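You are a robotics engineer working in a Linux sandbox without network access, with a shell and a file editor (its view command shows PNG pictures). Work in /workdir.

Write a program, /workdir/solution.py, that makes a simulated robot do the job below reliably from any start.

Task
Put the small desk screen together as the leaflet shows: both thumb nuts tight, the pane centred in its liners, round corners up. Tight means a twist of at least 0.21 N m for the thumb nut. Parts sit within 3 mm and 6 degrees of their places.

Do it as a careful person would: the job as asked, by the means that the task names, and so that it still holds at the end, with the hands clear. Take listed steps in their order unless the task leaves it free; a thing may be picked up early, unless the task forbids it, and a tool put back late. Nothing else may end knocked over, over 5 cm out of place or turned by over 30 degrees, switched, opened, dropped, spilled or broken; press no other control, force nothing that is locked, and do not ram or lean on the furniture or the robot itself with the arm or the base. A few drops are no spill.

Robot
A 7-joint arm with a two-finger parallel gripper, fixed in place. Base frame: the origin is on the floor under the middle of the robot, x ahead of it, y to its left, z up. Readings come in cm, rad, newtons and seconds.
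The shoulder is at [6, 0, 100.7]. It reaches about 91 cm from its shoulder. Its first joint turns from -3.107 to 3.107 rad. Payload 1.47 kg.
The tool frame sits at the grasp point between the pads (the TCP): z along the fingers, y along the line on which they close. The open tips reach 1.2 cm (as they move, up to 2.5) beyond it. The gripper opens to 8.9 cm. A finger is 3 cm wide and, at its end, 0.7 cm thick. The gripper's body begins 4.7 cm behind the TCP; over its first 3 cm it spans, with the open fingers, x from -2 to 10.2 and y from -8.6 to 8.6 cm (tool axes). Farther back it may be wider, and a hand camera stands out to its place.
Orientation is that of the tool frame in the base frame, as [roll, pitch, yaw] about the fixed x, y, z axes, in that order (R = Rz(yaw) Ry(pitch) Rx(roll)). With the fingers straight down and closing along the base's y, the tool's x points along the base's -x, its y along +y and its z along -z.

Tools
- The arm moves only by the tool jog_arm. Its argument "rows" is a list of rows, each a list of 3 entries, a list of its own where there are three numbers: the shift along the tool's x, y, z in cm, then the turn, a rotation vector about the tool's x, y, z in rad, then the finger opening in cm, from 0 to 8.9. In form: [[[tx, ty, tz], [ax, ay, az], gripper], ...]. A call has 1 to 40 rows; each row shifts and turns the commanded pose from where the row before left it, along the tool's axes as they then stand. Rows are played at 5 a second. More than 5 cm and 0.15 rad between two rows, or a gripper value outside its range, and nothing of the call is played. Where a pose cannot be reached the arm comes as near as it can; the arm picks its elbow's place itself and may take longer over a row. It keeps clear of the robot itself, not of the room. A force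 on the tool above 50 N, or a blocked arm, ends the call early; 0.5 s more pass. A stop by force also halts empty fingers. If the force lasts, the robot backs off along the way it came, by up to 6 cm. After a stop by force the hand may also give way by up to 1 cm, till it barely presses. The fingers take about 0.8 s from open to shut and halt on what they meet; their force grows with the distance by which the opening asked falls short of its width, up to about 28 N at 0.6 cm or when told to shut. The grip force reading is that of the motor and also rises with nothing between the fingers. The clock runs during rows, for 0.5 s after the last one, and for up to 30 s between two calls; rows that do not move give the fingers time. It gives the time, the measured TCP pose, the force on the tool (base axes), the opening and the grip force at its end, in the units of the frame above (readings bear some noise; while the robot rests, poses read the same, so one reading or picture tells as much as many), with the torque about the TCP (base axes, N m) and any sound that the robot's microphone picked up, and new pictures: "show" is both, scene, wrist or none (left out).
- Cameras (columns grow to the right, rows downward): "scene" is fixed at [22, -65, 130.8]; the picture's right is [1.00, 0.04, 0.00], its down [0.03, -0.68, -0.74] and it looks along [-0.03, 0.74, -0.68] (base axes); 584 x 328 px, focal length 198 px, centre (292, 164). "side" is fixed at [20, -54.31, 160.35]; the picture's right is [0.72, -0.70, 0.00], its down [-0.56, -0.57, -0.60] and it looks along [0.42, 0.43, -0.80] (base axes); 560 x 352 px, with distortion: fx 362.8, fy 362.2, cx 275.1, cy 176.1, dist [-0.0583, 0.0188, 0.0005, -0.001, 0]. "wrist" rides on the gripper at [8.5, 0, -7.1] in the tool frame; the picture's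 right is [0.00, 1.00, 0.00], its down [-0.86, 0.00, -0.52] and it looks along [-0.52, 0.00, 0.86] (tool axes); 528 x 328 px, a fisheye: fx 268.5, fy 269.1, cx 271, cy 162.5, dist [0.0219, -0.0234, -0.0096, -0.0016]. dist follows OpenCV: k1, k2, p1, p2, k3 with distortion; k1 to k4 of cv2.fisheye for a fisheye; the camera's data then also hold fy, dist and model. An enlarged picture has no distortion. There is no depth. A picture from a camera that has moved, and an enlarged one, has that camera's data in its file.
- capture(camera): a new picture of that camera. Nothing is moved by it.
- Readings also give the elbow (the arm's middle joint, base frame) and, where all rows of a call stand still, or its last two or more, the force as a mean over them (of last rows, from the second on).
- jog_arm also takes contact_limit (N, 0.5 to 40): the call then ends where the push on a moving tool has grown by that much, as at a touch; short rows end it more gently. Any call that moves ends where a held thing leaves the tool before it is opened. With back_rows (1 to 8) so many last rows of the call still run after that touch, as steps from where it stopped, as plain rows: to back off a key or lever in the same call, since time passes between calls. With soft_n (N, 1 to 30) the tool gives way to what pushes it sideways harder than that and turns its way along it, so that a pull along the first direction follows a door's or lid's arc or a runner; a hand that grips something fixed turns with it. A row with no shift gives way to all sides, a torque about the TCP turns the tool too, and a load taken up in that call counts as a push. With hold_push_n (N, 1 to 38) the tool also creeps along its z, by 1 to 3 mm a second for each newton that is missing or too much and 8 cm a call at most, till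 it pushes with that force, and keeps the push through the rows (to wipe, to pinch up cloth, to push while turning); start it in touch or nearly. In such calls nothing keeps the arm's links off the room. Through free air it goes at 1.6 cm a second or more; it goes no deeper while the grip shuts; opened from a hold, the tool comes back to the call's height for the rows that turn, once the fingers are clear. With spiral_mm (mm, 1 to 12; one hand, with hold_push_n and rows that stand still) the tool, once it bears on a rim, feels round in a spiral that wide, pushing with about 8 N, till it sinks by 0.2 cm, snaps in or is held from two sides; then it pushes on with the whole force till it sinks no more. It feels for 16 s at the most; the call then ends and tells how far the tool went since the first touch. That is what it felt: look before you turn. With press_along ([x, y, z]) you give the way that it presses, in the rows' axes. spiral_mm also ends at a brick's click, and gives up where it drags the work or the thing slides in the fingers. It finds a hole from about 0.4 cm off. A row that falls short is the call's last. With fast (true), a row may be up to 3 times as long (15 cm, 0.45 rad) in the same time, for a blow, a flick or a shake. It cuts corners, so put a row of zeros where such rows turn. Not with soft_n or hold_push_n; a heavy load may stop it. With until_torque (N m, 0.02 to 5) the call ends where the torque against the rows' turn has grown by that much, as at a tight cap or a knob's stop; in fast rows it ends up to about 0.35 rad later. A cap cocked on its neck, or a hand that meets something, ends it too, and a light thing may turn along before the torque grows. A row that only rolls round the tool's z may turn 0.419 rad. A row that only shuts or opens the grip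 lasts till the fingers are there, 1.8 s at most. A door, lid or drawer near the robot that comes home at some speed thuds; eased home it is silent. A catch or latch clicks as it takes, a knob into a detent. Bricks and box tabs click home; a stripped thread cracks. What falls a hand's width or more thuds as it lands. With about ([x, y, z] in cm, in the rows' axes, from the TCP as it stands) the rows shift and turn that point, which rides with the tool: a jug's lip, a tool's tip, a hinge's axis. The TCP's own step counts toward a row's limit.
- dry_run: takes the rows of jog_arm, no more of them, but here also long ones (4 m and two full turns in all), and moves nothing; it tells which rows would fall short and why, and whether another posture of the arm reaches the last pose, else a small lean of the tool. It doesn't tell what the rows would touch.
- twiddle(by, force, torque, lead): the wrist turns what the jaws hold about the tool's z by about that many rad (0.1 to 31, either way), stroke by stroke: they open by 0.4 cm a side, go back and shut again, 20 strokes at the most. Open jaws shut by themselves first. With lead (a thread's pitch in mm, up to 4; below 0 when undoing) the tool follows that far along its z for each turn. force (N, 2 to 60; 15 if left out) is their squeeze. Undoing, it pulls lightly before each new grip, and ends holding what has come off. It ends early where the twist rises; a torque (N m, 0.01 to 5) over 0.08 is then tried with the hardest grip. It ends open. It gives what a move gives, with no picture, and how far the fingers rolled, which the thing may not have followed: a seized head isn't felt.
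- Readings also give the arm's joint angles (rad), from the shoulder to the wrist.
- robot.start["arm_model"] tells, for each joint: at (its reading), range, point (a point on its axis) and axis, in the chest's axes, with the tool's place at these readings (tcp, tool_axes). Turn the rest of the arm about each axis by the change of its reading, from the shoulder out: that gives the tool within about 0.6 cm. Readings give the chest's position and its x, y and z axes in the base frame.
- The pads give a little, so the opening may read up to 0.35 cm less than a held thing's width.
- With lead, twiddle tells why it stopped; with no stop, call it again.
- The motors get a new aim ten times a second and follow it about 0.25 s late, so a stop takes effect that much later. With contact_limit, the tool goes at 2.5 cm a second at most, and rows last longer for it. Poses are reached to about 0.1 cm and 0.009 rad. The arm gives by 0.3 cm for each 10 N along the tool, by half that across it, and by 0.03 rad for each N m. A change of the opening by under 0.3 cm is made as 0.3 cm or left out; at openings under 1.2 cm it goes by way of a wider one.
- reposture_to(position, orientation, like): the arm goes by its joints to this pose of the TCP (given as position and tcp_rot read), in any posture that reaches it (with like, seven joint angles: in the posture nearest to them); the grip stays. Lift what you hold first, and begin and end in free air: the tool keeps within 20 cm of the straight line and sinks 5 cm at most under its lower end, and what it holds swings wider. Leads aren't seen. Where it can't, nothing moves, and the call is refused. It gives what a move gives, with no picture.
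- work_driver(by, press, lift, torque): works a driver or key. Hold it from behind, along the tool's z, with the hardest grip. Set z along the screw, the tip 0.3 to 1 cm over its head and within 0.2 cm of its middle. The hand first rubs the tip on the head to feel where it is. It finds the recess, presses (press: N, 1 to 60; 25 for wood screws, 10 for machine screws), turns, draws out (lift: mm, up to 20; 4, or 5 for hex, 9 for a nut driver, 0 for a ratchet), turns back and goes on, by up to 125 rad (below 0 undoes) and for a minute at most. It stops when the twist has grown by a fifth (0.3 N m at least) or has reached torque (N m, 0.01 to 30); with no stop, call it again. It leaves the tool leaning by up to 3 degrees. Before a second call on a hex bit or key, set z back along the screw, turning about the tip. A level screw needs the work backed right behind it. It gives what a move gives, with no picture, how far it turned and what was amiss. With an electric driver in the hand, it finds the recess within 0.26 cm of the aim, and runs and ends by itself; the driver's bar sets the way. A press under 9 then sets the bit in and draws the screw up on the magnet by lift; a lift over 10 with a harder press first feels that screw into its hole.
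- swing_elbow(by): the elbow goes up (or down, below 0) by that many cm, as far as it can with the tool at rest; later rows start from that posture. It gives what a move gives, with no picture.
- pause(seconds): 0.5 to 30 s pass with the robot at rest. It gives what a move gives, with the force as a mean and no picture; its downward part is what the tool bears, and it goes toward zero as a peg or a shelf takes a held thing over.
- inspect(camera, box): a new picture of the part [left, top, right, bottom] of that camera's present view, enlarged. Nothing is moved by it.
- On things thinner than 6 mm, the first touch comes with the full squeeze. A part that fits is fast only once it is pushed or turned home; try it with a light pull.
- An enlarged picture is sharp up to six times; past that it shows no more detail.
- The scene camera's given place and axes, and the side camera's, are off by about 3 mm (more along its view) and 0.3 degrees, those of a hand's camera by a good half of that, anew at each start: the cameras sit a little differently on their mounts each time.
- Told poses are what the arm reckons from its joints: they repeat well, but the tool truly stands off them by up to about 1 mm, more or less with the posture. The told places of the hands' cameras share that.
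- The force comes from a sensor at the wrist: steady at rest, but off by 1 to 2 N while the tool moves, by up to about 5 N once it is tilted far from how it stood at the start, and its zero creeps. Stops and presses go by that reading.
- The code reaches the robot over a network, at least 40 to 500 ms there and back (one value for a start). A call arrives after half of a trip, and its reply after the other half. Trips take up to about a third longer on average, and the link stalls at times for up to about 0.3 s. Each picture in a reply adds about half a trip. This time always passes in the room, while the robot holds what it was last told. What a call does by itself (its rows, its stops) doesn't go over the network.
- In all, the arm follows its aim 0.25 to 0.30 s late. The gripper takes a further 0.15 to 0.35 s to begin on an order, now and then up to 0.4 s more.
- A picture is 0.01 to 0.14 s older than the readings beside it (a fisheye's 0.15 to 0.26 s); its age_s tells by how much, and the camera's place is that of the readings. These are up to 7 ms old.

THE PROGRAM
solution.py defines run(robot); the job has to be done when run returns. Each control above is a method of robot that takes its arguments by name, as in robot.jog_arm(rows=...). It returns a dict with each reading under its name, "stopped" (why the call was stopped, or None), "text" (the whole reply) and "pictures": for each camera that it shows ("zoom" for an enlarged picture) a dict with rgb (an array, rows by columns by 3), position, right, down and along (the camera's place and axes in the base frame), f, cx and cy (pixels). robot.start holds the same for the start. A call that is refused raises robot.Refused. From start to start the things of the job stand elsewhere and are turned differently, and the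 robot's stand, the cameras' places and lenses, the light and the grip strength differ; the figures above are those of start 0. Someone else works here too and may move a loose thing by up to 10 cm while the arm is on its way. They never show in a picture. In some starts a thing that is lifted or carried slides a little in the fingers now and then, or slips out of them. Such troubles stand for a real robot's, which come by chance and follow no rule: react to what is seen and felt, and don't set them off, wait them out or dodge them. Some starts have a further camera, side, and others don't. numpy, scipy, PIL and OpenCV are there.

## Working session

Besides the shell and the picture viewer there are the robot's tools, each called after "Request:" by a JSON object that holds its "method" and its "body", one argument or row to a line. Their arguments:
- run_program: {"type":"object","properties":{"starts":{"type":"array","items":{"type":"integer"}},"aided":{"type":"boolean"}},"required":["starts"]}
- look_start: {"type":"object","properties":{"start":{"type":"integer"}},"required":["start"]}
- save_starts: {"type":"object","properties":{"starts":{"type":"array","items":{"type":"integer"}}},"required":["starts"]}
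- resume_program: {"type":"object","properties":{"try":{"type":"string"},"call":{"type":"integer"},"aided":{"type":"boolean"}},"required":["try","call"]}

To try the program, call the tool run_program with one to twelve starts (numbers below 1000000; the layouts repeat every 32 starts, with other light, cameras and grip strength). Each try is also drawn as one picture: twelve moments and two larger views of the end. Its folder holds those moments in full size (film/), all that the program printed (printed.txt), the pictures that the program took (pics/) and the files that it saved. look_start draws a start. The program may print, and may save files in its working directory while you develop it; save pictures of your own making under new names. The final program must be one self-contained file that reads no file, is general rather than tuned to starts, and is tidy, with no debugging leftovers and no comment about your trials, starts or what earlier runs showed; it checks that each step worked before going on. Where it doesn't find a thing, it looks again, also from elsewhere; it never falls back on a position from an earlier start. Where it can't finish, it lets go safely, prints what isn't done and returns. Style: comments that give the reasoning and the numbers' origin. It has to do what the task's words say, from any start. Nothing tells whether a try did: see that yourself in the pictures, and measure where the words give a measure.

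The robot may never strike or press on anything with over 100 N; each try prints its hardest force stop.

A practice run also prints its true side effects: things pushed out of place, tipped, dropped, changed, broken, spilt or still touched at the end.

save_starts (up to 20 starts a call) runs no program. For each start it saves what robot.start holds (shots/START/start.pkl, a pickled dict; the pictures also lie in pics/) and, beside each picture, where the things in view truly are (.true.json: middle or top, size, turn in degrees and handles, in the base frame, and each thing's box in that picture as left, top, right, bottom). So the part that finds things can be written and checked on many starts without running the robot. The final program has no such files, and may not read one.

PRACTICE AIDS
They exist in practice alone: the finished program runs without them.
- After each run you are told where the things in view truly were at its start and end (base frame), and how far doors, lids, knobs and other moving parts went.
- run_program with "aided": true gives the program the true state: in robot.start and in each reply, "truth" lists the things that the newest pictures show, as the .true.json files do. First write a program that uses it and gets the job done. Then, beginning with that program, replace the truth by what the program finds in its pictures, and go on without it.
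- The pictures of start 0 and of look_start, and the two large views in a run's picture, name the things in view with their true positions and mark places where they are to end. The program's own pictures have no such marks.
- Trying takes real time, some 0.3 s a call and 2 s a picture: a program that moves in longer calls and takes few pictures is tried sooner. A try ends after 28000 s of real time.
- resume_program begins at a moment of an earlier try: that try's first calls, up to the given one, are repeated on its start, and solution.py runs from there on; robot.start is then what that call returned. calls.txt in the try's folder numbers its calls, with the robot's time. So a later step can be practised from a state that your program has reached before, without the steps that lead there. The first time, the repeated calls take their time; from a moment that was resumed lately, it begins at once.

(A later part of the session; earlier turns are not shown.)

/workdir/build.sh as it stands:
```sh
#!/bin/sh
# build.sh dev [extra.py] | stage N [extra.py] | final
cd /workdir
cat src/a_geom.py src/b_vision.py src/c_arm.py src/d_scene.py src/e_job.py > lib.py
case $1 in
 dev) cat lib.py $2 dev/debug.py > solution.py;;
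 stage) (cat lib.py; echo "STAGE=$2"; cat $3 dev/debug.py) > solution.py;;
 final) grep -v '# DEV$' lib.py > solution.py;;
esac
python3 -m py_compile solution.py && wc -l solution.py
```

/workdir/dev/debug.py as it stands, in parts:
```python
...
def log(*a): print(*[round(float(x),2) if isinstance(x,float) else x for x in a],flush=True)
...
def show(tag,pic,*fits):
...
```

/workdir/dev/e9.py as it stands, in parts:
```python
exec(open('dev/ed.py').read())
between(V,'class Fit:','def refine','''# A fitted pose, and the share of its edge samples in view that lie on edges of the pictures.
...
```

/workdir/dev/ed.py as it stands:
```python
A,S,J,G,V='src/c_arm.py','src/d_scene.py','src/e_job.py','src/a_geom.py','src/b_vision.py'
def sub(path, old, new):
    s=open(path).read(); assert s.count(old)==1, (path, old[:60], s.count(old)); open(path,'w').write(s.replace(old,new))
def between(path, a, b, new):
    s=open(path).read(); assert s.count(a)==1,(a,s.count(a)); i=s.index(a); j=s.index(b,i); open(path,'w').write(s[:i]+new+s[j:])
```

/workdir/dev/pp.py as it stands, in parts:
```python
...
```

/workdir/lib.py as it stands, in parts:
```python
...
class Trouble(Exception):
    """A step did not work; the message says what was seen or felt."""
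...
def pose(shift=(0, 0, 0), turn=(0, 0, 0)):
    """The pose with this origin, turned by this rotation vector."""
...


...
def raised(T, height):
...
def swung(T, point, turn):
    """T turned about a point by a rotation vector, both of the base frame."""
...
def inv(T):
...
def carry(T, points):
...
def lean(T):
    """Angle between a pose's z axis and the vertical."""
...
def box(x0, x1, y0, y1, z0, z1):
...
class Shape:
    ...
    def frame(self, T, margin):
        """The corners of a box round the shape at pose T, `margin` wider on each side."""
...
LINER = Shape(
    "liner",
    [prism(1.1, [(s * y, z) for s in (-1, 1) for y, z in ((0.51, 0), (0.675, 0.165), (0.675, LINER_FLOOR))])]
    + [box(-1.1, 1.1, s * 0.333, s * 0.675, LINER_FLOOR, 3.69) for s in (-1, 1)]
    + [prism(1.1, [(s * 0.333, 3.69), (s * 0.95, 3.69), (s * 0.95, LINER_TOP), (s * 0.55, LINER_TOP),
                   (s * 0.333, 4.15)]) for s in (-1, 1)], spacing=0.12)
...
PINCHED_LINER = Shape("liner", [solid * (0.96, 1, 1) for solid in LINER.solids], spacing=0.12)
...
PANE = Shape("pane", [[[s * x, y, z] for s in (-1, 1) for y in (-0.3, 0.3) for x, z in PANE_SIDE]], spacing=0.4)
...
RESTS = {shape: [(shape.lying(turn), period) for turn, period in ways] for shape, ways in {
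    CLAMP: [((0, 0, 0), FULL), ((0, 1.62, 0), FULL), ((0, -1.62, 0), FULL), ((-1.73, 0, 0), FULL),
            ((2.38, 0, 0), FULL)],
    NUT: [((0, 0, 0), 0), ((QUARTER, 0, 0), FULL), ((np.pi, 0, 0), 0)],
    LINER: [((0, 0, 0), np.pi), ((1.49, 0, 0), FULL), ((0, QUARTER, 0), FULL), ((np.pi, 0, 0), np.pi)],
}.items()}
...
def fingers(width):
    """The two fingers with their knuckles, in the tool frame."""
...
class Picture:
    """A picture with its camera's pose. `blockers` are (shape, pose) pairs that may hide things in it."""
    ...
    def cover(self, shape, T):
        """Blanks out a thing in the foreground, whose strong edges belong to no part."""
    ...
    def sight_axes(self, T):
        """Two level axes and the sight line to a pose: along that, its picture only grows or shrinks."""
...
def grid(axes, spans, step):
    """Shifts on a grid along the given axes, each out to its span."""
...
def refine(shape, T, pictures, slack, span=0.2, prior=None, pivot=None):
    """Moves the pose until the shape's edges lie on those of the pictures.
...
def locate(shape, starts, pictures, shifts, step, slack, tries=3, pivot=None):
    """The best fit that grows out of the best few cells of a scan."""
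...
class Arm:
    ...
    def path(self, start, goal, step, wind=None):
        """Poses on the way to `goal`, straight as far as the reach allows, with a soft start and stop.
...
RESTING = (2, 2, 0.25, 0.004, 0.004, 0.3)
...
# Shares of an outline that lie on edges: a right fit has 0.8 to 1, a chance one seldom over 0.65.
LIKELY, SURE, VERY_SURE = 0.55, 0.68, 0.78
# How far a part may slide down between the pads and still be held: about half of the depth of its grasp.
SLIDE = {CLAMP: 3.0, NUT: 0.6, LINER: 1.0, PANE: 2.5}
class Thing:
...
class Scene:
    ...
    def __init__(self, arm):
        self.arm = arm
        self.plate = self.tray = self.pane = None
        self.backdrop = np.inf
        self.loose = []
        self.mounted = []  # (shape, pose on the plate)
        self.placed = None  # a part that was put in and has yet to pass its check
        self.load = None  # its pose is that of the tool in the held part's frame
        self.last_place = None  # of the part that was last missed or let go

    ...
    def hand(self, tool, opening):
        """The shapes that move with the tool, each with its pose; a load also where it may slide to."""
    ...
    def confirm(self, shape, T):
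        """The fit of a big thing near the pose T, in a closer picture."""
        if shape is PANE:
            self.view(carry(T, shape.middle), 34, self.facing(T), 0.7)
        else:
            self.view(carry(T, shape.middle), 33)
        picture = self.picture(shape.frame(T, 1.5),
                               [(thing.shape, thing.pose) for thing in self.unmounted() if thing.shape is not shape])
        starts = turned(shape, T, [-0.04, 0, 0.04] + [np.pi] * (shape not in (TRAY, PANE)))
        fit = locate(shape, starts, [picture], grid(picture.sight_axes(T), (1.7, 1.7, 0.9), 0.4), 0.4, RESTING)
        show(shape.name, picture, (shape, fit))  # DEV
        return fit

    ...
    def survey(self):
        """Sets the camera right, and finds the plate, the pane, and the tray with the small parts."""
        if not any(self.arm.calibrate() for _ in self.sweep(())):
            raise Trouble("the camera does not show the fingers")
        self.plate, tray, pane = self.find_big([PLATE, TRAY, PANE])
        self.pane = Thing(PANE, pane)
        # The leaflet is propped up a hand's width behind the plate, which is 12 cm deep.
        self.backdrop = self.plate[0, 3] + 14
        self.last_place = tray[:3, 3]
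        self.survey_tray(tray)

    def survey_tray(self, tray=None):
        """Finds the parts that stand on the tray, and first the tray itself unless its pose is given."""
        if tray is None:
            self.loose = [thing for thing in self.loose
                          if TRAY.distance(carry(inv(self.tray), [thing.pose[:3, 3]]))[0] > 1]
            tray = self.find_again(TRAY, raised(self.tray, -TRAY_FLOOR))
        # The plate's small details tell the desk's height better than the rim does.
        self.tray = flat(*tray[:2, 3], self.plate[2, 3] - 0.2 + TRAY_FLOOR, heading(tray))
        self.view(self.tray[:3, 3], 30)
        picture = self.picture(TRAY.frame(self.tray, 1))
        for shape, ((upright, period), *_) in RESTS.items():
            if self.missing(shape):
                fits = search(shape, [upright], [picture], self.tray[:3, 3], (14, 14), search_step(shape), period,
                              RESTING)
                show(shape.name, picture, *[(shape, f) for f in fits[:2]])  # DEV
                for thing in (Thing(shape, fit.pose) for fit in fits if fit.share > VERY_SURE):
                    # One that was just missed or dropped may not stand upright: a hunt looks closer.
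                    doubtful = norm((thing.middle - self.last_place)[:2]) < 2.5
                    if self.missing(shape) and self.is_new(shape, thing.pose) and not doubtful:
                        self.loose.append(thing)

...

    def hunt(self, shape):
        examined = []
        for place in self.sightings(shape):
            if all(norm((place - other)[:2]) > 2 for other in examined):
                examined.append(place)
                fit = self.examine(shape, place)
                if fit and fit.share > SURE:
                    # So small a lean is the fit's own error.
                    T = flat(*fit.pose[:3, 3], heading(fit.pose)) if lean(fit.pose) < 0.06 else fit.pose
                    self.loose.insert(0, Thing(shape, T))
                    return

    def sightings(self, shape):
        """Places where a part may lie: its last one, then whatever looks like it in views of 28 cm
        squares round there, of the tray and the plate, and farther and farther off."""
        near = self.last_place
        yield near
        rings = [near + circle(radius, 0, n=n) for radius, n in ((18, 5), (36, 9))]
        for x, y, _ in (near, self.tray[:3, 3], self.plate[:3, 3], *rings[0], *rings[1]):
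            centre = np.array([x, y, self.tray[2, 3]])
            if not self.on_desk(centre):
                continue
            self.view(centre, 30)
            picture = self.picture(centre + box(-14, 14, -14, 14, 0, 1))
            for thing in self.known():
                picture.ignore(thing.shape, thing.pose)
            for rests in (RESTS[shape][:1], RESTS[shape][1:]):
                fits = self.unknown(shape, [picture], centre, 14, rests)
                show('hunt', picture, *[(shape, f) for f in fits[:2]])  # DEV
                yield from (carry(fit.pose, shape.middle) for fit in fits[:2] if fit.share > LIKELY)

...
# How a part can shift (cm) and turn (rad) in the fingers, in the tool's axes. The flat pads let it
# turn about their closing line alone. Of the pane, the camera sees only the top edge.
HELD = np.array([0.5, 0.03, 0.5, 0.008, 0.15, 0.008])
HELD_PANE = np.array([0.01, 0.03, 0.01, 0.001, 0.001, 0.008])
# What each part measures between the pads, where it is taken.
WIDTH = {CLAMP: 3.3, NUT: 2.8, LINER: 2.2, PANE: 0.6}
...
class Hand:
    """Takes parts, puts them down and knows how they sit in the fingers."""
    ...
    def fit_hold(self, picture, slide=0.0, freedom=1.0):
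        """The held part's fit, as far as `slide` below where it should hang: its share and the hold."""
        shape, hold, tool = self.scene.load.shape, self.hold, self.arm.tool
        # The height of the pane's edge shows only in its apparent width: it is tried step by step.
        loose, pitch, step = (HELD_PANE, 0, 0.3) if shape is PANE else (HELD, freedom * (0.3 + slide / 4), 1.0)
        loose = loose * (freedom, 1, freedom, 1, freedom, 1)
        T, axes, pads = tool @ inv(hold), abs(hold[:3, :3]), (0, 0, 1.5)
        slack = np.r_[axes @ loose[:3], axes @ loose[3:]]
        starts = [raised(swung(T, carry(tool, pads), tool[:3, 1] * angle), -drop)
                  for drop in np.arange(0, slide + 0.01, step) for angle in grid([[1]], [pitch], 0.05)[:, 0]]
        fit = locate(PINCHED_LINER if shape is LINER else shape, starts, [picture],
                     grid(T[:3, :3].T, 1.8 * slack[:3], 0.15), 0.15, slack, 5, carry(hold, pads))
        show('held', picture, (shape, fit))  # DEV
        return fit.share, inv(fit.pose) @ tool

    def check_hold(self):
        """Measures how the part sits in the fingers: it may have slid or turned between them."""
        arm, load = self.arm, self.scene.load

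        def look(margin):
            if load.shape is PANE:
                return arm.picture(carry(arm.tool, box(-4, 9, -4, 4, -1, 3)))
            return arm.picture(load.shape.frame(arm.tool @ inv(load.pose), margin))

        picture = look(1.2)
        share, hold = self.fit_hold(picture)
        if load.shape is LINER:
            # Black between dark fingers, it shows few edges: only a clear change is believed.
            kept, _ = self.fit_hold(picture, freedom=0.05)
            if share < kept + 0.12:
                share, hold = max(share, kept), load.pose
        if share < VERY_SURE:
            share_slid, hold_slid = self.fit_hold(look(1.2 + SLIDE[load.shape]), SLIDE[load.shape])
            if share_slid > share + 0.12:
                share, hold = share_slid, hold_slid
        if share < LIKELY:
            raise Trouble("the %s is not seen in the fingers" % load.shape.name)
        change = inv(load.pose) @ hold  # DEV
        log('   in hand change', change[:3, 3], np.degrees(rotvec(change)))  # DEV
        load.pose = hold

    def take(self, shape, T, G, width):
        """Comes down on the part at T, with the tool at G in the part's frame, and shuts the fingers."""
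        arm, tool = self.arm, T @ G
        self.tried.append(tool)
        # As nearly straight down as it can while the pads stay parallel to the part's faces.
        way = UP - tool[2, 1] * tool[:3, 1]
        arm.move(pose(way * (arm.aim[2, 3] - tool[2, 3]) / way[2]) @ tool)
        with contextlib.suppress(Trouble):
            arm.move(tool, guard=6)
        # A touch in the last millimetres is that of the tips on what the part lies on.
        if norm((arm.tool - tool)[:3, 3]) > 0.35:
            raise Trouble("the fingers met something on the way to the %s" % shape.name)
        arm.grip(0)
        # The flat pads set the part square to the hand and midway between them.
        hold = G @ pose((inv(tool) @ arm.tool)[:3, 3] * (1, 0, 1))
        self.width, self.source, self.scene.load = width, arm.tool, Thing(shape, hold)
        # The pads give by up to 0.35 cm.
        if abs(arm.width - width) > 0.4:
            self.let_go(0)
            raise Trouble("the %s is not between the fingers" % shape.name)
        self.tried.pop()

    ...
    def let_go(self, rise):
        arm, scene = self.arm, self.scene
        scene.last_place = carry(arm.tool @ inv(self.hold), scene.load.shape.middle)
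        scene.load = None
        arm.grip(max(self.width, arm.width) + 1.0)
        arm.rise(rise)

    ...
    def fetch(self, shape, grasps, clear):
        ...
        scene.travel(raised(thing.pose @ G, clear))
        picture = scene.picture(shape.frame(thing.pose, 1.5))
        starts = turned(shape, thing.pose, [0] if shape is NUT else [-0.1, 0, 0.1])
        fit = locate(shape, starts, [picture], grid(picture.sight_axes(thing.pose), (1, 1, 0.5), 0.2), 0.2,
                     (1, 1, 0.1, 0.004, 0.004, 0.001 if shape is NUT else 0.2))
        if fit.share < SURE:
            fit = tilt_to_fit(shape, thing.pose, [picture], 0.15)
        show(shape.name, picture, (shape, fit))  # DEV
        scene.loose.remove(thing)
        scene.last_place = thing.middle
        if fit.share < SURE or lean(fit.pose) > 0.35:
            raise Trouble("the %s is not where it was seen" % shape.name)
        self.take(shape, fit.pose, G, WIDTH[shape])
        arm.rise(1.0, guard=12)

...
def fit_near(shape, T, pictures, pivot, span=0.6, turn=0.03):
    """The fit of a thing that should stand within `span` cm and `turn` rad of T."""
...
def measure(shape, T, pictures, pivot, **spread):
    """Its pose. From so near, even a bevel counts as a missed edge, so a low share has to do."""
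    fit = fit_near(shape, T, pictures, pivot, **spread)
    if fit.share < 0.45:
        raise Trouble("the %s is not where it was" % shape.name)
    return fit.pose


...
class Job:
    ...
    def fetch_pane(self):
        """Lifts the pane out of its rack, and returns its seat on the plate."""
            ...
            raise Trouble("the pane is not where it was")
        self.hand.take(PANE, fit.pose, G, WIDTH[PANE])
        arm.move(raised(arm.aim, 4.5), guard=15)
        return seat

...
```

View /workdir/a.png

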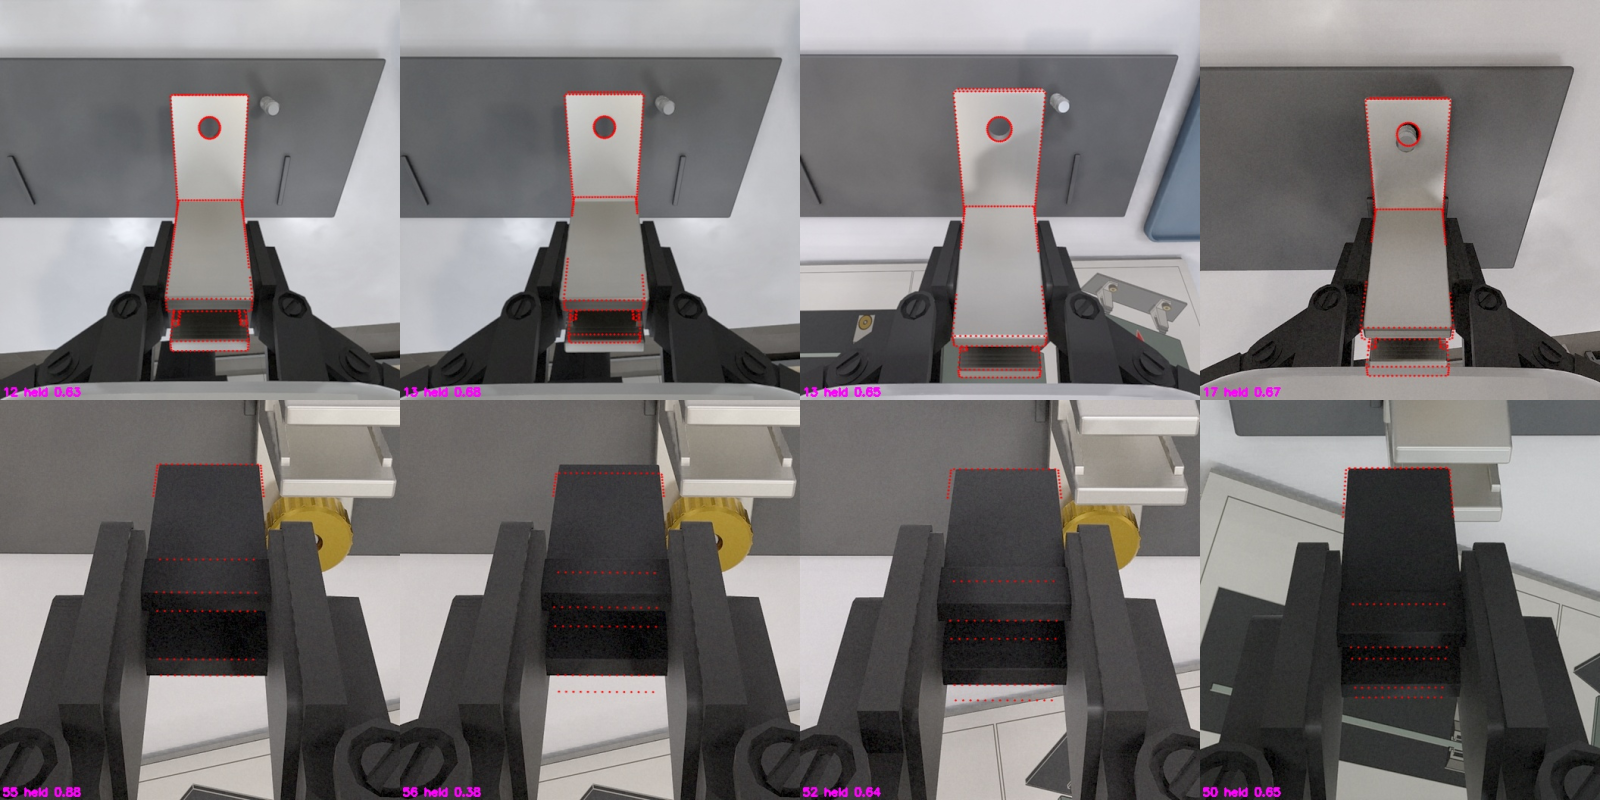

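```bash
cd /workdir && grep -n "last_place" src/*.py dev/drop.py && cat > dev/e10.py <<'EOF'
exec(open('dev/ed.py').read())
sub(J,'''        # The height of the pane's edge shows only in its apparent width: it is tried step by step.
        loose, pitch, step = (HELD_PANE, 0, 0.3) if shape is PANE else (HELD, freedom * (0.3 + slide / 4), 1.0)
        loose = loose * (freedom, 1, freedom, 1, freedom, 1)
        T, axes, pads = tool @ inv(hold), abs(hold[:3, :3]), (0, 0, 1.5)
        slack = np.r_[axes @ loose[:3], axes @ loose[3:]]
        starts = [raised(swung(T, carry(tool, pads), tool[:3, 1] * angle), -drop)
                  for drop in np.arange(0, slide + 0.01, step) for angle in grid([[1]], [pitch], 0.05)[:, 0]]
        fit = locate(PINCHED_LINER if shape is LINER else shape, starts, [picture],
                     grid(T[:3, :3].T, 1.8 * slack[:3], 0.15), 0.15, slack, 5, carry(hold, pads))
''','''        loose, pitch = HELD * (freedom, 1, freedom, 1, freedom, 1), freedom * (0.3 + slide / 4)
        T, axes = tool @ inv(hold), abs(hold[:3, :3])
        slack = np.r_[axes @ loose[:3], axes @ loose[3:]]
        starts = [raised(swung(T, carry(tool, PADS), tool[:3, 1] * angle), -drop)
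                  for drop in np.arange(0, slide + 0.01) for angle in grid([[1]], [pitch], 0.05)[:, 0]]
        fit = locate(PINCHED_LINER if shape is LINER else shape, starts, [picture],
                     grid(T[:3, :3].T, 1.8 * slack[:3], 0.15), 0.15, slack, 5, carry(hold, PADS))
''')
sub(J,'''        arm, load = self.arm, self.scene.load

        def look(margin):
            if load.shape is PANE:
                return arm.picture(carry(arm.tool, box(-4, 9, -4, 4, -1, 3)))
            return arm.picture(load.shape.frame(arm.tool @ inv(load.pose), margin))

        picture = look(1.2)
''','''        arm, load = self.arm, self.scene.load
        if load.shape is PANE:
            self.check_pane_hold()
            return
        T = arm.tool @ inv(load.pose)
        picture = arm.picture(load.shape.frame(T, 1.2))
''')
sub(J,'''            share_slid, hold_slid = self.fit_hold(look(1.2 + SLIDE[load.shape]), SLIDE[load.shape])
''','''            slide = SLIDE[load.shape]
            share_slid, hold_slid = self.fit_hold(arm.picture(load.shape.frame(T, 1.2 + slide)), slide)
''')
sub(J,'''        if share < LIKELY:
            raise Trouble("the %s is not seen in the fingers" % load.shape.name)
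''','''        if share < POSSIBLE:
            raise Trouble("the %s is not seen in the fingers" % load.shape.name)
''')
sub(J,'''        load.pose = hold

    def take(''','''        load.pose = hold

    def check_pane_hold(self):
        """Of the pane, the camera sees only the top edge, whose apparent width tells its height.

        That is tried step by step, and of equal fits the one with the least slide is believed.
        """
        arm, load = self.arm, self.scene.load
        if arm.width < WIDTH[PANE] / 2:
            raise Trouble("the pane is not in the fingers")
        picture = arm.picture(carry(arm.tool, box(-4, 9, -4, 4, -1, 3)))
        # This edge runs in front of the fingers, so they are not blanked out.
        picture.mask[:] = 1
        fits = {drop: refine(PANE, raised(arm.tool @ inv(load.pose), -drop), [picture],
                             (0.01, 0.03, 0.01, 0.001, 0.001, 0.008), pivot=carry(load.pose, PADS))
                for drop in np.arange(-0.9, SLIDE[PANE], 0.15)}
        fit = fits[max(fits, key=lambda drop: fits[drop].share - 0.15 * abs(drop))]
        show('held', picture, (PANE, fit))  # DEV
        log('   in hand change', (inv(fit.pose) @ arm.tool - load.pose)[:3, 3])  # DEV
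        if fit.share > VERY_SURE:
            load.pose = inv(fit.pose) @ arm.tool

    def take(''')
sub(J,'''# turn about their closing line alone. Of the pane, the camera sees only the top edge.
HELD = np.array([0.5, 0.03, 0.5, 0.008, 0.15, 0.008])
HELD_PANE = np.array([0.01, 0.03, 0.01, 0.001, 0.001, 0.008])
''','''# turn about their closing line alone, which runs through the point PADS.
HELD = np.array([0.5, 0.03, 0.5, 0.008, 0.15, 0.008])
PADS = (0, 0, 1.5)
''')
sub(J,'''    """Its pose. From so near, even a bevel counts as a missed edge, so a low share has to do."""
    fit = fit_near(shape, T, pictures, pivot, **spread)
    if fit.share < 0.45:
''','''    """The pose from that fit, if the thing is still there."""
    fit = fit_near(shape, T, pictures, pivot, **spread)
    if fit.share < POSSIBLE:
''')
sub(S,'''LIKELY, SURE, VERY_SURE = 0.55, 0.68, 0.78
''','''# From very near even a bevel counts as a missed edge, so there a low share has to do.
POSSIBLE, LIKELY, SURE, VERY_SURE = 0.45, 0.55, 0.68, 0.78
''')
sub(J,'''        self.hand.take(PANE, fit.pose, G, WIDTH[PANE])
''','''        scene.pane = Thing(PANE, fit.pose)
        self.hand.take(PANE, fit.pose, G, WIDTH[PANE])
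''')
sub(S,'''        fit = locate(shape, starts, [picture], grid(picture.sight_axes(T), (1.7, 1.7, 0.9), 0.4), 0.4, RESTING)
''','''        axes = picture.sight_axes(T)
        fit = locate(shape, starts, [picture], grid(axes, (1.7, 1.7, 0.9), 0.4), 0.4, RESTING)
        # A finer pass gets off a fit that has taken an edge for its neighbour.
        fine = locate(shape, [fit.pose], [picture], grid(axes, (0.7, 0.7, 1.3), 0.2), 0.2, RESTING)
        if fine.share > fit.share + 0.03:
            fit = fine
''')
sub(S,"self.last_place = None  # of the part that was last missed or let go","self.last_place = {}  # for each shape, where such a part was last missed or let go")
sub(S,"self.last_place = tray[:3, 3]","self.last_place = dict.fromkeys(RESTS, tray[:3, 3])")
sub(S,"(thing.middle - self.last_place)[:2]","(thing.middle - self.last_place[shape])[:2]")
sub(S,"near = self.last_place\n","near = self.last_place[shape]\n")
sub(J,'''        scene.last_place = carry(arm.tool @ inv(self.hold), scene.load.shape.middle)
''','''        scene.last_place[scene.load.shape] = carry(arm.tool @ inv(self.hold), scene.load.shape.middle)
''')
sub(J,'''        scene.loose.remove(thing)
        scene.last_place = thing.middle
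        if fit''','''        scene.forget(thing)
        if fit''')
sub(J,'''        scene.loose.remove(thing)
        scene.last_place = thing.middle
        G, goal''','''        scene.forget(thing)
        G, goal''')
sub(S,'''    def hunt(self, shape):
''','''    def forget(self, thing):
        """Strikes a loose part off the list; if it goes missing, the search starts at its place."""
        self.loose.remove(thing)
        self.last_place[thing.shape] = thing.middle

    def hunt(self, shape):
''')
EOF
python3 dev/e10.py && ./build.sh dev && cat > dev/t_hp2.py <<'EOF'
import sys,time,glob; sys.path.insert(0,'/workdir/dev')
from pp import *
import lib
S=[]
lib.show=lambda t,p,f:S.append(f[1].share); lib.log=lambda *a:None
class O: pass
for f in sorted(glob.glob('/workdir/runs/02[89]_*/pics.pkl')):
    pk=pickle.load(open(f,'rb'))
    idx=[i for i,p in enumerate(pk) if p['tag']=='held' and p['fits'][0][0]=='pane']
    p=pk[idx[0]]
    hold=inv(p['fits'][0][1])@p['tool']
    P=Picture(p['data'],p['camera']); P.cover(fingers(round(p['width'],1)),p['tool'])
    arm=O(); arm.tool=p['tool']; arm.width=.59; arm.picture=lambda *a:P; sc=O(); h=Hand(arm,sc); row=[]; t=time.time()
    for dz in (0,-0.5,-1.3,0.6):
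        sc.load=Thing(PANE,raised(hold,dz)); h.check_hold(); row.append('%.2f %s'%(S[-1],(sc.load.pose-hold)[1:3,3].round(2)))
    print(f.split('/')[3],'tilt %2.0f'%(180-np.degrees(lean(hold))),' | '.join(row),'%.1f'%((time.time()-t)/4),flush=True)
EOF
python3 dev/t_hp2.py
```

```text
src/d_scene.py:37:        self.last_place = None  # of the part that was last missed or let go
src/d_scene.py:212:        self.last_place = tray[:3, 3]
src/d_scene.py:232:                    doubtful = norm((thing.middle - self.last_place)[:2]) < 2.5
src/d_scene.py:266:        near = self.last_place
src/e_job.py:122:        scene.last_place = carry(arm.tool @ inv(self.hold), scene.load.shape.middle)
src/e_job.py:184:        scene.last_place = thing.middle
src/e_job.py:194:        scene.last_place = thing.middle
1889 solution.py
028_start15 tilt  0 1.00 [0.02 0.61] | 1.00 [0.02 0.56] | 1.00 [0.02 0.66] | 1.00 [0.02 0.61] 0.1
028_start52 tilt 39 1.00 [ 0. -0.] | 1.00 [ 0.  -0.5] | 0.98 [ 0.   -0.85] | 1.00 [0.   0.45] 0.2
028_start64 tilt 18 1.00 [-0. -0.] | 1.00 [-0.01 -0.19] | 1.00 [-0.01 -0.24] | 1.00 [0.01 0.29] 0.2
028_start65 tilt 16 1.00 [-0. -0.] | 1.00 [-0.   -0.19] | 1.00 [-0.   -0.24] | 1.00 [0.   0.29] 0.2
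028_start67 tilt 25 1.00 [ 0.   -0.15] | 1.00 [-0.   -0.35] | 1.00 [ 0.   -0.25] | 0.98 [-0.01  0.29] 0.2
028_start72 tilt 18 1.00 [-0.   -0.01] | 1.00 [-0.   -0.34] | 1.00 [-0.   -0.25] | 1.00 [0.   0.14] 0.2
028_start73 tilt 11 1.00 [ 0.   -0.01] | 1.00 [ 0.  -0.2] | 1.00 [ 0.   -0.24] | 1.00 [0.01 0.14] 0.2
028_start76 tilt  5 1.00 [-0.01 -0.15] | 0.97 [-0.01 -0.2 ] | 1.00 [-0.01 -0.1 ] | 1.00 [-0.01 -0.15] 0.2
028_start80 tilt 28 1.00 [0.01 0.  ] | 1.00 [ 0.02 -0.49] | 1.00 [ 0.02 -0.54] | 0.98 [0.  0.3] 0.2
028_start81 tilt  0 1.00 [-0.01 -0.01] | 1.00 [-0.02 -0.06] | 1.00 [-0.02 -0.1 ] | 1.00 [-0.01 -0.01] 0.2
028_start87 tilt 11 1.00 [-0.   -0.01] | 1.00 [-0.01 -0.34] | 1.00 [-0.   -0.25] | 1.00 [-0.01  0.14] 0.2
028_start92 tilt  0 1.00 [ 0.   -0.01] | 1.00 [ 0.   -0.19] | 1.00 [ 0.  -0.1] | 1.00 [ 0.   -0.01] 0.2
029_start66 tilt  0 1.00 [-0.01  0.01] | 1.00 [-0.01 -0.2 ] | 1.00 [-0.   -0.25] | 1.00 [-0.01  0.14] 0.2
029_start68 tilt 27 1.00 [ 0. -0.] | 1.00 [ 0.01 -0.35] | 1.00 [ 0.02 -0.55] | 1.00 [-0.01  0.45] 0.2
029_start69 tilt  0 1.00 [ 0.01 -0.29] | 1.00 [ 0.01 -0.34] | 1.00 [ 0.01 -0.39] | 1.00 [ 0.01 -0.29] 0.1
029_start70 tilt  0 1.00 [ 0.01 -0.01] | 1.00 [ 0.  -0.2] | 1.00 [ 0.   -0.24] | 1.00 [ 0.01 -0.01] 0.1
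029_start71 tilt  0 1.00 [-0.    0.14] | 1.00 [-0.01 -0.05] | 1.00 [-0.01 -0.09] | 1.00 [-0.    0.14] 0.1
029_start74 tilt  0 1.00 [-0.01 -0.01] | 1.00 [-0.01 -0.06] | 0.97 [-0.   -0.11] | 1.00 [-0.01 -0.01] 0.1
029_start75 tilt  0 1.00 [ 0.01 -0.01] | 1.00 [ 0.01 -0.06] | 1.00 [0.   0.04] | 1.00 [ 0.01 -0.01] 0.2
029_start77 tilt  0 1.00 [-0.01 -0.01] | 0.99 [ 0.01 -0.35] | 1.00 [ 0.  -0.4] | 1.00 [-0.01 -0.01] 0.2
029_start83 tilt 18 1.00 [ 0.01 -0.01] | 1.00 [-0.   -0.35] | 0.97 [-0.   -0.39] | 1.00 [ 0.01 -0.01] 0.1
029_start88 tilt  0 1.00 [-0.   -0.01] | 1.00 [-0.   -0.19] | 1.00 [-0.  -0.1] | 1.00 [-0.   -0.01] 0.1
029_start90 tilt  9 1.00 [ 0. -0.] | 1.00 [ 0.   -0.19] | 1.00 [ 0.   -0.24] | 1.00 [-0.    0.14] 0.2
029_start91 tilt  0 1.00 [ 0.01 -0.01] | 1.00 [ 0.01 -0.06] | 1.00 [ 0.01 -0.1 ] | 1.00 [ 0.01 -0.01] 0.1
```

Request:
{"method": "run_program", "body": {
  "starts": [78,82,85,86,89,93,94,95,102,103,106,107]
}}

```text
start 78: the program ran to its end; ended at 1032 s after 311 calls; force stops 0; side effects: none; picture: runs/030_start78/film.png
truly, at the start (base frame, cm): screen foot plate middle [61.2, -3.0, 76.5], turned -70.0 degrees; screen clamp middle [66.2, 36.1, 78.6], turned -83.0 degrees; clamp liner middle [56.2, 38.2, 77.6], turned -77.0 degrees; screen clamp middle [66.4, 27.1, 78.6], turned -94.0 degrees; clamp liner middle [56.3, 33.2, 77.6], turned -109.0 degrees; frosted pane middle [56.1, -36.9, 84.7], turned -6.0 degrees; thumb nut middle [56.4, 27.7, 76.2], turned -89.0 degrees; thumb nut middle [56.5, 22.5, 76.2], turned -89.0 degrees; pane stand middle [56.1, -36.9, 77.2], turned -96.0 degrees; leaflet middle [87.4, -0.1, 88.3], turned -89.0 degrees; parts tray middle [62.8, 30.3, 75.5], turned -89.0 degrees
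truly, at the end (base frame, cm): screen foot plate middle [61.1, -3.1, 76.5], turned -70.0 degrees; screen clamp middle [57.7, 6.3, 79.0], turned -70.0 degrees; clamp liner middle [60.0, 7.2, 80.8], turned 110.0 degrees; screen clamp middle [64.5, -12.5, 79.0], turned -70.0 degrees; clamp liner middle [66.8, -11.6, 80.8], turned 110.0 degrees; frosted pane middle [63.4, -2.2, 87.5], turned -70.0 degrees; thumb nut middle [61.4, -13.6, 77.4], turned 36.0 degrees; thumb nut middle [54.5, 5.2, 77.4], turned 96.0 degrees; pane stand middle [56.1, -36.9, 77.2], turned -96.0 degrees; leaflet middle [87.4, -0.1, 88.3], turned -89.0 degrees
truly, parts that move: spray trigger turns from 0 (shut) to 19 (open) degrees: -0 at the start, -0 to -0 on the way, -0 at the end; spray nozzle turns from 0 (shut) to 90 (open) degrees: 0 at the start, 0 to 0 on the way, 0 at the end

start 82: the program ran to its end; ended at 1025 s after 325 calls; force stops 0; side effects: none; picture: runs/030_start82/film.png
truly, at the start (base frame, cm): screen foot plate middle [61.6, 1.3, 76.5], turned -92.0 degrees; screen clamp middle [66.6, 39.4, 78.6], turned -85.0 degrees; clamp liner middle [56.6, 41.9, 77.6], turned -79.0 degrees; screen clamp middle [66.5, 30.4, 78.6], turned -96.0 degrees; clamp liner middle [56.6, 36.9, 77.6], turned -111.0 degrees; frosted pane middle [61.0, -30.8, 84.7], turned 19.0 degrees; thumb nut middle [56.5, 31.4, 76.2], turned -91.0 degrees; thumb nut middle [56.4, 26.2, 76.2], turned -91.0 degrees; parts tray middle [63.0, 33.8, 75.5], turned -91.0 degrees
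truly, at the end (base frame, cm): screen foot plate middle [61.6, 1.3, 76.5], turned -92.0 degrees; screen clamp middle [61.1, -8.8, 79.0], turned -92.0 degrees; clamp liner middle [64.4, 11.1, 80.8], turned 88.0 degrees; screen clamp middle [62.0, 11.2, 79.0], turned -92.0 degrees; clamp liner middle [63.6, -8.9, 80.8], turned 88.0 degrees; frosted pane middle [64.1, 1.1, 87.5], turned 88.0 degrees; thumb nut middle [57.8, -8.6, 77.4], turned 9.0 degrees; thumb nut middle [58.6, 11.4, 77.4], turned 15.0 degrees; leaflet middle [87.8, 1.1, 88.3], turned -89.0 degrees
truly, parts that move: spray trigger turns from 0 (shut) to 19 (open) degrees: -0 at the start, -0 to -0 on the way, -0 at the end; spray nozzle turns from 0 (shut) to 90 (open) degrees: 0 at the start, 0 to 0 on the way, 0 at the end

start 85: the program ran to its end; ended at 438 s after 137 calls; force stops 0; side effects: none; picture: runs/030_start85/film.png
truly, at the start (base frame, cm): screen foot plate middle [65.5, -4.1, 76.5], turned -86.0 degrees; screen clamp middle [69.6, 36.3, 78.6], turned -82.0 degrees; clamp liner middle [59.5, 38.2, 77.6], turned -76.0 degrees; screen clamp middle [70.0, 27.3, 78.6], turned -93.0 degrees; clamp liner middle [59.7, 33.2, 77.6], turned -108.0 degrees; frosted pane middle [67.2, -33.8, 84.7], turned 11.0 degrees; thumb nut middle [59.9, 27.7, 76.2], turned -88.0 degrees; thumb nut middle [60.1, 22.5, 76.2], turned -88.0 degrees
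truly, at the end (base frame, cm): screen foot plate middle [65.5, -4.1, 76.5], turned -86.0 degrees; screen clamp middle [69.6, 36.3, 78.6], turned -82.0 degrees; clamp liner middle [59.5, 38.2, 77.6], turned -76.0 degrees; screen clamp middle [69.3, 19.5, 77.6], turned -91.0 degrees; clamp liner middle [59.7, 33.2, 77.6], turned -108.0 degrees; frosted pane middle [67.2, -33.8, 84.7], turned 11.0 degrees; thumb nut middle [59.9, 27.7, 76.2], turned -88.0 degrees; thumb nut middle [60.1, 22.5, 76.2], turned -88.0 degrees; parts tray middle [66.3, 30.5, 75.5], turned -88.0 degrees; leaflet middle [92.5, 3.4, 88.3], turned -97.0 degrees
truly, parts that move: spray trigger turns from 0 (shut) to 19 (open) degrees: -0 at the start, -0 to -0 on the way, -0 at the end

start 86: the program ran to its end; ended at 994 s after 295 calls; force stops 0; side effects: none; picture: runs/030_start86/film.png
truly, at the start (base frame, cm): screen foot plate middle [63.7, -9.7, 76.5], turned 125.0 degrees; screen clamp middle [70.8, 30.4, 78.6], turned -83.0 degrees; clamp liner middle [60.7, 32.5, 77.6], turned -77.0 degrees; screen clamp middle [71.0, 21.4, 78.6], turned -94.0 degrees; clamp liner middle [60.8, 27.5, 77.6], turned -109.0 degrees; frosted pane middle [63.2, -38.8, 84.7], turned 18.0 degrees; thumb nut middle [61.0, 22.0, 76.2], turned -89.0 degrees; thumb nut middle [61.1, 16.8, 76.2], turned -89.0 degrees; parts tray middle [67.4, 24.6, 75.5], turned -89.0 degrees
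truly, at the end (base frame, cm): screen foot plate middle [63.7, -9.7, 76.5], turned 125.0 degrees; screen clamp middle [58.1, -1.5, 79.0], turned 125.0 degrees; clamp liner middle [67.4, -19.3, 80.8], turned 125.0 degrees; screen clamp middle [69.5, -17.8, 79.0], turned 125.0 degrees; clamp liner middle [56.1, -2.9, 80.8], turned 125.0 degrees; frosted pane middle [61.8, -11.2, 87.5], turned -55.0 degrees; thumb nut middle [72.1, -16.0, 77.4], turned 55.0 degrees; thumb nut middle [60.8, 0.4, 77.4], turned -76.0 degrees; pane stand middle [63.2, -38.8, 77.2], turned -72.0 degrees
truly, parts that move: spray trigger turns from 0 (shut) to 19 (open) degrees: -0 at the start, -0 to -0 on the way, -0 at the end; spray nozzle turns from 0 (shut) to 90 (open) degrees: 0 at the start, 0 to 0 on the way, 0 at the end

start 89: the program ran to its end; ended at 1033 s after 297 calls; force stops 0; side effects: none; picture: runs/030_start89/film.png
truly, at the start (base frame, cm): screen foot plate middle [63.9, -2.9, 76.5], turned 115.0 degrees; screen clamp middle [68.5, 37.5, 78.6], turned -77.0 degrees; clamp liner middle [58.3, 38.6, 77.6], turned -71.0 degrees; screen clamp middle [69.6, 28.6, 78.6], turned -88.0 degrees; clamp liner middle [58.9, 33.6, 77.6], turned -103.0 degrees; frosted pane middle [63.9, -29.0, 84.7], turned 0.0 degrees; thumb nut middle [59.6, 28.2, 76.2], turned -83.0 degrees; thumb nut middle [60.2, 23.0, 76.2], turned -83.0 degrees; parts tray middle [65.7, 31.4, 75.5], turned -83.0 degrees
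truly, at the end (base frame, cm): screen foot plate middle [63.8, -2.9, 76.5], turned 115.0 degrees; screen clamp middle [68.2, -12.0, 79.0], turned 115.0 degrees; clamp liner middle [65.9, -13.0, 80.8], turned 115.0 degrees; screen clamp middle [59.7, 6.2, 79.0], turned 116.0 degrees; clamp liner middle [57.4, 5.2, 80.8], turned 116.0 degrees; frosted pane middle [61.7, -4.0, 87.5], turned -65.0 degrees; thumb nut middle [62.6, 7.6, 77.4], turned 45.0 degrees; thumb nut middle [71.2, -10.5, 77.4], turned 111.0 degrees; pane stand middle [63.9, -28.9, 77.2], turned -89.0 degrees
truly, parts that move: spray trigger turns from 0 (shut) to 19 (open) degrees: -0 at the start, -0 to -0 on the way, -0 at the end; spray nozzle turns from 0 (shut) to 90 (open) degrees: 0 at the start, 0 to 0 on the way, 0 at the end

start 93: the program ran to its end; ended at 927 s after 289 calls; force stops 0; side effects: none; picture: runs/030_start93/film.png
truly, at the start (base frame, cm): screen foot plate middle [58.6, -1.4, 76.5], turned -119.0 degrees; screen clamp middle [62.8, 38.6, 78.6], turned -70.0 degrees; clamp liner middle [52.5, 38.4, 77.6], turned -64.0 degrees; screen clamp middle [64.9, 29.9, 78.6], turned -81.0 degrees; clamp liner middle [53.7, 33.5, 77.6], turned -96.0 degrees; frosted pane middle [60.2, -33.4, 84.7], turned -14.0 degrees; thumb nut middle [55.0, 28.2, 76.2], turned -76.0 degrees; thumb nut middle [56.3, 23.1, 76.2], turned -76.0 degrees; parts tray middle [60.7, 32.2, 75.5], turned -76.0 degrees
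truly, at the end (base frame, cm): screen foot plate middle [58.6, -1.4, 76.5], turned -119.0 degrees; screen clamp middle [63.3, 7.4, 79.0], turned -119.0 degrees; clamp liner middle [65.5, 6.2, 80.8], turned 61.0 degrees; screen clamp middle [53.7, -10.1, 79.0], turned -119.0 degrees; clamp liner middle [55.9, -11.3, 80.8], turned 61.0 degrees; frosted pane middle [60.6, -2.6, 87.5], turned 61.0 degrees; thumb nut middle [50.8, -8.6, 77.4], turned -1.0 degrees; thumb nut middle [60.4, 9.0, 77.4], turned 56.0 degrees; parts tray middle [60.7, 32.2, 75.5], turned -76.0 degrees; leaflet middle [86.9, 7.5, 88.3], turned -89.0 degrees
truly, parts that move: spray trigger turns from 0 (shut) to 19 (open) degrees: -0 at the start, -0 to -0 on the way, -0 at the end; spray nozzle turns from 0 (shut) to 90 (open) degrees: 0 at the start, 0 to 0 on the way, 0 at the end

start 94: the program ran to its end; ended at 1164 s after 317 calls; force stops 0; side effects: none; picture: runs/030_start94/film.png
truly, at the start (base frame, cm): screen foot plate middle [58.7, -4.1, 76.5], turned -52.0 degrees; screen clamp middle [64.0, 35.6, 78.6], turned -83.0 degrees; clamp liner middle [54.0, 37.8, 77.6], turned -77.0 degrees; screen clamp middle [64.2, 26.6, 78.6], turned -94.0 degrees; clamp liner middle [54.1, 32.8, 77.6], turned -109.0 degrees; frosted pane middle [58.1, -37.2, 84.7], turned -19.0 degrees; thumb nut middle [54.1, 27.3, 76.2], turned -89.0 degrees; thumb nut middle [54.2, 22.1, 76.2], turned -89.0 degrees; parts tray middle [60.6, 29.9, 75.5], turned -89.0 degrees
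truly, at the end (base frame, cm): screen foot plate middle [58.6, -4.2, 76.5], turned -52.0 degrees; screen clamp middle [64.7, -12.1, 79.0], turned -52.0 degrees; clamp liner middle [54.4, 5.2, 80.8], turned 128.0 degrees; screen clamp middle [52.4, 3.7, 79.0], turned -51.0 degrees; clamp liner middle [66.6, -10.5, 80.8], turned 128.0 degrees; frosted pane middle [60.5, -2.7, 87.5], turned -52.0 degrees; thumb nut middle [62.1, -14.1, 77.4], turned 51.0 degrees; thumb nut middle [49.7, 1.6, 77.4], turned 113.0 degrees; pane stand middle [58.1, -37.2, 77.2], turned -109.0 degrees
truly, parts that move: spray trigger turns from 0 (shut) to 19 (open) degrees: -0 at the start, -0 to -0 on the way, -0 at the end; spray nozzle turns from 0 (shut) to 90 (open) degrees: 0 at the start, 0 to 0 on the way, 0 at the end

start 95: the program ran to its end; ended at 994 s after 297 calls; force stops 0; side effects: none; picture: runs/030_start95/film.png
truly, at the start (base frame, cm): screen foot plate middle [62.2, -8.2, 76.5], turned -76.0 degrees; screen clamp middle [64.7, 30.5, 78.6], turned -85.0 degrees; clamp liner middle [54.8, 33.0, 77.6], turned -79.0 degrees; screen clamp middle [64.5, 21.5, 78.6], turned -96.0 degrees; clamp liner middle [54.7, 28.0, 77.6], turned -111.0 degrees; frosted pane middle [57.4, -41.3, 84.7], turned -4.0 degrees; thumb nut middle [54.5, 22.5, 76.2], turned -91.0 degrees; thumb nut middle [54.4, 17.3, 76.2], turned -91.0 degrees; parts tray middle [61.1, 24.9, 75.5], turned -91.0 degrees
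truly, at the end (base frame, cm): screen foot plate middle [62.1, -8.2, 76.5], turned -76.0 degrees; screen clamp middle [64.5, -18.0, 79.0], turned -76.0 degrees; clamp liner middle [62.1, 2.0, 80.8], turned 104.0 degrees; screen clamp middle [59.7, 1.4, 79.0], turned -76.0 degrees; clamp liner middle [67.0, -17.3, 80.8], turned 104.0 degrees; frosted pane middle [64.6, -7.7, 87.5], turned -76.0 degrees; thumb nut middle [61.3, -18.8, 77.4], turned 26.0 degrees; thumb nut middle [56.4, 0.6, 77.4], turned 83.0 degrees; pane stand middle [57.4, -41.3, 77.2], turned -94.0 degrees; leaflet middle [87.0, -3.8, 88.3], turned -81.0 degrees
truly, parts that move: spray trigger turns from 0 (shut) to 19 (open) degrees: -0 at the start, -0 to -0 on the way, -0 at the end; spray nozzle turns from 0 (shut) to 90 (open) degrees: 0 at the start, 0 to 0 on the way, 0 at the end

start 102: the program ran to its end; ended at 1311 s after 429 calls; force stops 0; side effects: none; picture: runs/030_start102/film.png
truly, at the start (base frame, cm): screen foot plate middle [58.5, -17.7, 76.5], turned -86.0 degrees; screen clamp middle [58.9, 20.4, 78.6], turned -82.0 degrees; clamp liner middle [48.8, 22.2, 77.6], turned -76.0 degrees; screen clamp middle [59.2, 11.3, 78.6], turned -93.0 degrees; clamp liner middle [49.0, 17.2, 77.6], turned -108.0 degrees; frosted pane middle [49.9, -45.9, 84.7], turned -1.0 degrees; thumb nut middle [49.2, 11.7, 76.2], turned -88.0 degrees; thumb nut middle [49.4, 6.5, 76.2], turned -88.0 degrees; parts tray middle [55.6, 14.5, 75.5], turned -88.0 degrees
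truly, at the end (base frame, cm): screen foot plate middle [58.5, -17.7, 76.5], turned -86.0 degrees; screen clamp middle [59.2, -27.6, 79.0], turned -86.0 degrees; clamp liner middle [60.1, -7.5, 80.8], turned 94.0 degrees; screen clamp middle [57.6, -7.7, 79.0], turned -86.0 degrees; clamp liner middle [61.6, -27.5, 80.8], turned 94.0 degrees; frosted pane middle [60.8, -17.4, 87.5], turned 94.0 degrees; thumb nut middle [55.9, -27.9, 77.4], turned 21.0 degrees; thumb nut middle [54.3, -8.0, 77.4], turned 157.0 degrees; pane stand middle [49.9, -45.9, 77.2], turned -91.0 degrees; leaflet middle [81.5, -17.5, 88.3], turned -85.0 degrees
truly, parts that move: spray trigger turns from 0 (shut) to 19 (open) degrees: -0 at the start, -0 to -0 on the way, -0 at the end; spray nozzle turns from 0 (shut) to 90 (open) degrees: 0 at the start, 0 to 0 on the way, 0 at the end

start 103: the program ran to its end; ended at 997 s after 330 calls; force stops 0; side effects: none; picture: runs/030_start103/film.png
truly, at the start (base frame, cm): screen foot plate middle [59.2, -8.9, 76.5], turned 90.0 degrees; screen clamp middle [63.7, 31.6, 78.6], turned -85.0 degrees; clamp liner middle [53.7, 34.0, 77.6], turned -79.0 degrees; screen clamp middle [63.5, 22.6, 78.6], turned -96.0 degrees; clamp liner middle [53.6, 29.1, 77.6], turned -111.0 degrees; frosted pane middle [57.6, -36.6, 84.7], turned 5.0 degrees; thumb nut middle [53.5, 23.6, 76.2], turned -91.0 degrees; thumb nut middle [53.4, 18.4, 76.2], turned -91.0 degrees; pane stand middle [57.6, -36.6, 77.2], turned -85.0 degrees
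truly, at the end (base frame, cm): screen foot plate middle [59.2, -9.0, 76.5], turned 89.0 degrees; screen clamp middle [59.4, 1.0, 79.0], turned 89.0 degrees; clamp liner middle [56.7, -19.0, 80.8], turned 89.0 degrees; screen clamp middle [59.2, -19.0, 79.0], turned 89.0 degrees; clamp liner middle [56.9, 1.1, 80.8], turned 89.0 degrees; frosted pane middle [56.8, -8.9, 87.5], turned 89.0 degrees; thumb nut middle [62.7, 1.0, 77.4], turned 36.0 degrees; thumb nut middle [62.5, -19.0, 77.4], turned 72.0 degrees; pane stand middle [57.6, -36.6, 77.2], turned -85.0 degrees
truly, parts that move: spray trigger turns from 0 (shut) to 19 (open) degrees: -0 at the start, -0 to -0 on the way, -0 at the end; spray nozzle turns from 0 (shut) to 90 (open) degrees: 0 at the start, 0 to 0 on the way, 0 at the end

start 106: the program ran to its end; ended at 984 s after 298 calls; force stops 0; side effects: none; picture: runs/030_start106/film.png
truly, at the start (base frame, cm): screen foot plate middle [59.7, -8.7, 76.5], turned -128.0 degrees; screen clamp middle [64.6, 31.1, 78.6], turned -82.0 degrees; clamp liner middle [54.5, 33.0, 77.6], turned -76.0 degrees; screen clamp middle [64.9, 22.0, 78.6], turned -93.0 degrees; clamp liner middle [54.7, 28.0, 77.6], turned -108.0 degrees; frosted pane middle [58.7, -42.2, 84.7], turned -8.0 degrees; thumb nut middle [54.8, 22.5, 76.2], turned -88.0 degrees; thumb nut middle [55.0, 17.3, 76.2], turned -88.0 degrees
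truly, at the end (base frame, cm): screen foot plate middle [59.7, -8.7, 76.5], turned -128.0 degrees; screen clamp middle [53.5, -16.5, 79.0], turned -128.0 degrees; clamp liner middle [67.8, -2.2, 80.8], turned 52.0 degrees; screen clamp middle [65.8, -0.7, 79.0], turned -128.0 degrees; clamp liner middle [55.4, -18.1, 80.8], turned 52.0 degrees; frosted pane middle [61.6, -10.3, 87.5], turned 52.0 degrees; thumb nut middle [50.8, -14.5, 77.4], turned 38.0 degrees; thumb nut middle [63.2, 1.3, 77.4], turned 37.0 degrees; parts tray middle [61.3, 25.2, 75.5], turned -88.0 degrees; leaflet middle [86.9, -4.2, 88.3], turned -93.0 degrees
truly, parts that move: spray trigger turns from 0 (shut) to 19 (open) degrees: -0 at the start, -0 to -0 on the way, -0 at the end; spray nozzle turns from 0 (shut) to 90 (open) degrees: 0 at the start, 0 to 0 on the way, 0 at the end

start 107: the program ran to its end; ended at 1108 s after 333 calls; force stops 0; side effects: none; picture: runs/030_start107/film.png
truly, at the start (base frame, cm): screen foot plate middle [62.2, -12.5, 76.5], turned -74.0 degrees; screen clamp middle [64.5, 25.7, 78.6], turned -84.0 degrees; clamp liner middle [54.5, 28.0, 77.6], turned -78.0 degrees; screen clamp middle [64.5, 16.7, 78.6], turned -95.0 degrees; clamp liner middle [54.5, 23.0, 77.6], turned -110.0 degrees; frosted pane middle [56.4, -41.9, 84.7], turned 17.0 degrees; thumb nut middle [54.5, 17.5, 76.2], turned -90.0 degrees; thumb nut middle [54.5, 12.3, 76.2], turned -90.0 degrees
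truly, at the end (base frame, cm): screen foot plate middle [62.1, -12.5, 76.5], turned -74.0 degrees; screen clamp middle [59.4, -2.9, 79.0], turned -74.0 degrees; clamp liner middle [61.8, -2.2, 80.8], turned 106.0 degrees; screen clamp middle [64.9, -22.2, 79.0], turned -74.0 degrees; clamp liner middle [67.3, -21.5, 80.8], turned 106.0 degrees; frosted pane middle [64.6, -11.9, 87.5], turned 106.0 degrees; thumb nut middle [61.6, -23.1, 77.4], turned 31.0 degrees; thumb nut middle [56.1, -3.8, 77.4], turned 90.0 degrees; pane stand middle [56.4, -41.9, 77.2], turned -73.0 degrees; leaflet middle [86.3, -4.8, 88.3], turned -86.0 degrees
truly, parts that move: spray trigger turns from 0 (shut) to 19 (open) degrees: -0 at the start, -0 to -0 on the way, -0 at the end; spray nozzle turns from 0 (shut) to 90 (open) degrees: 0 at the start, 0 to 0 on the way, 0 at the end
```

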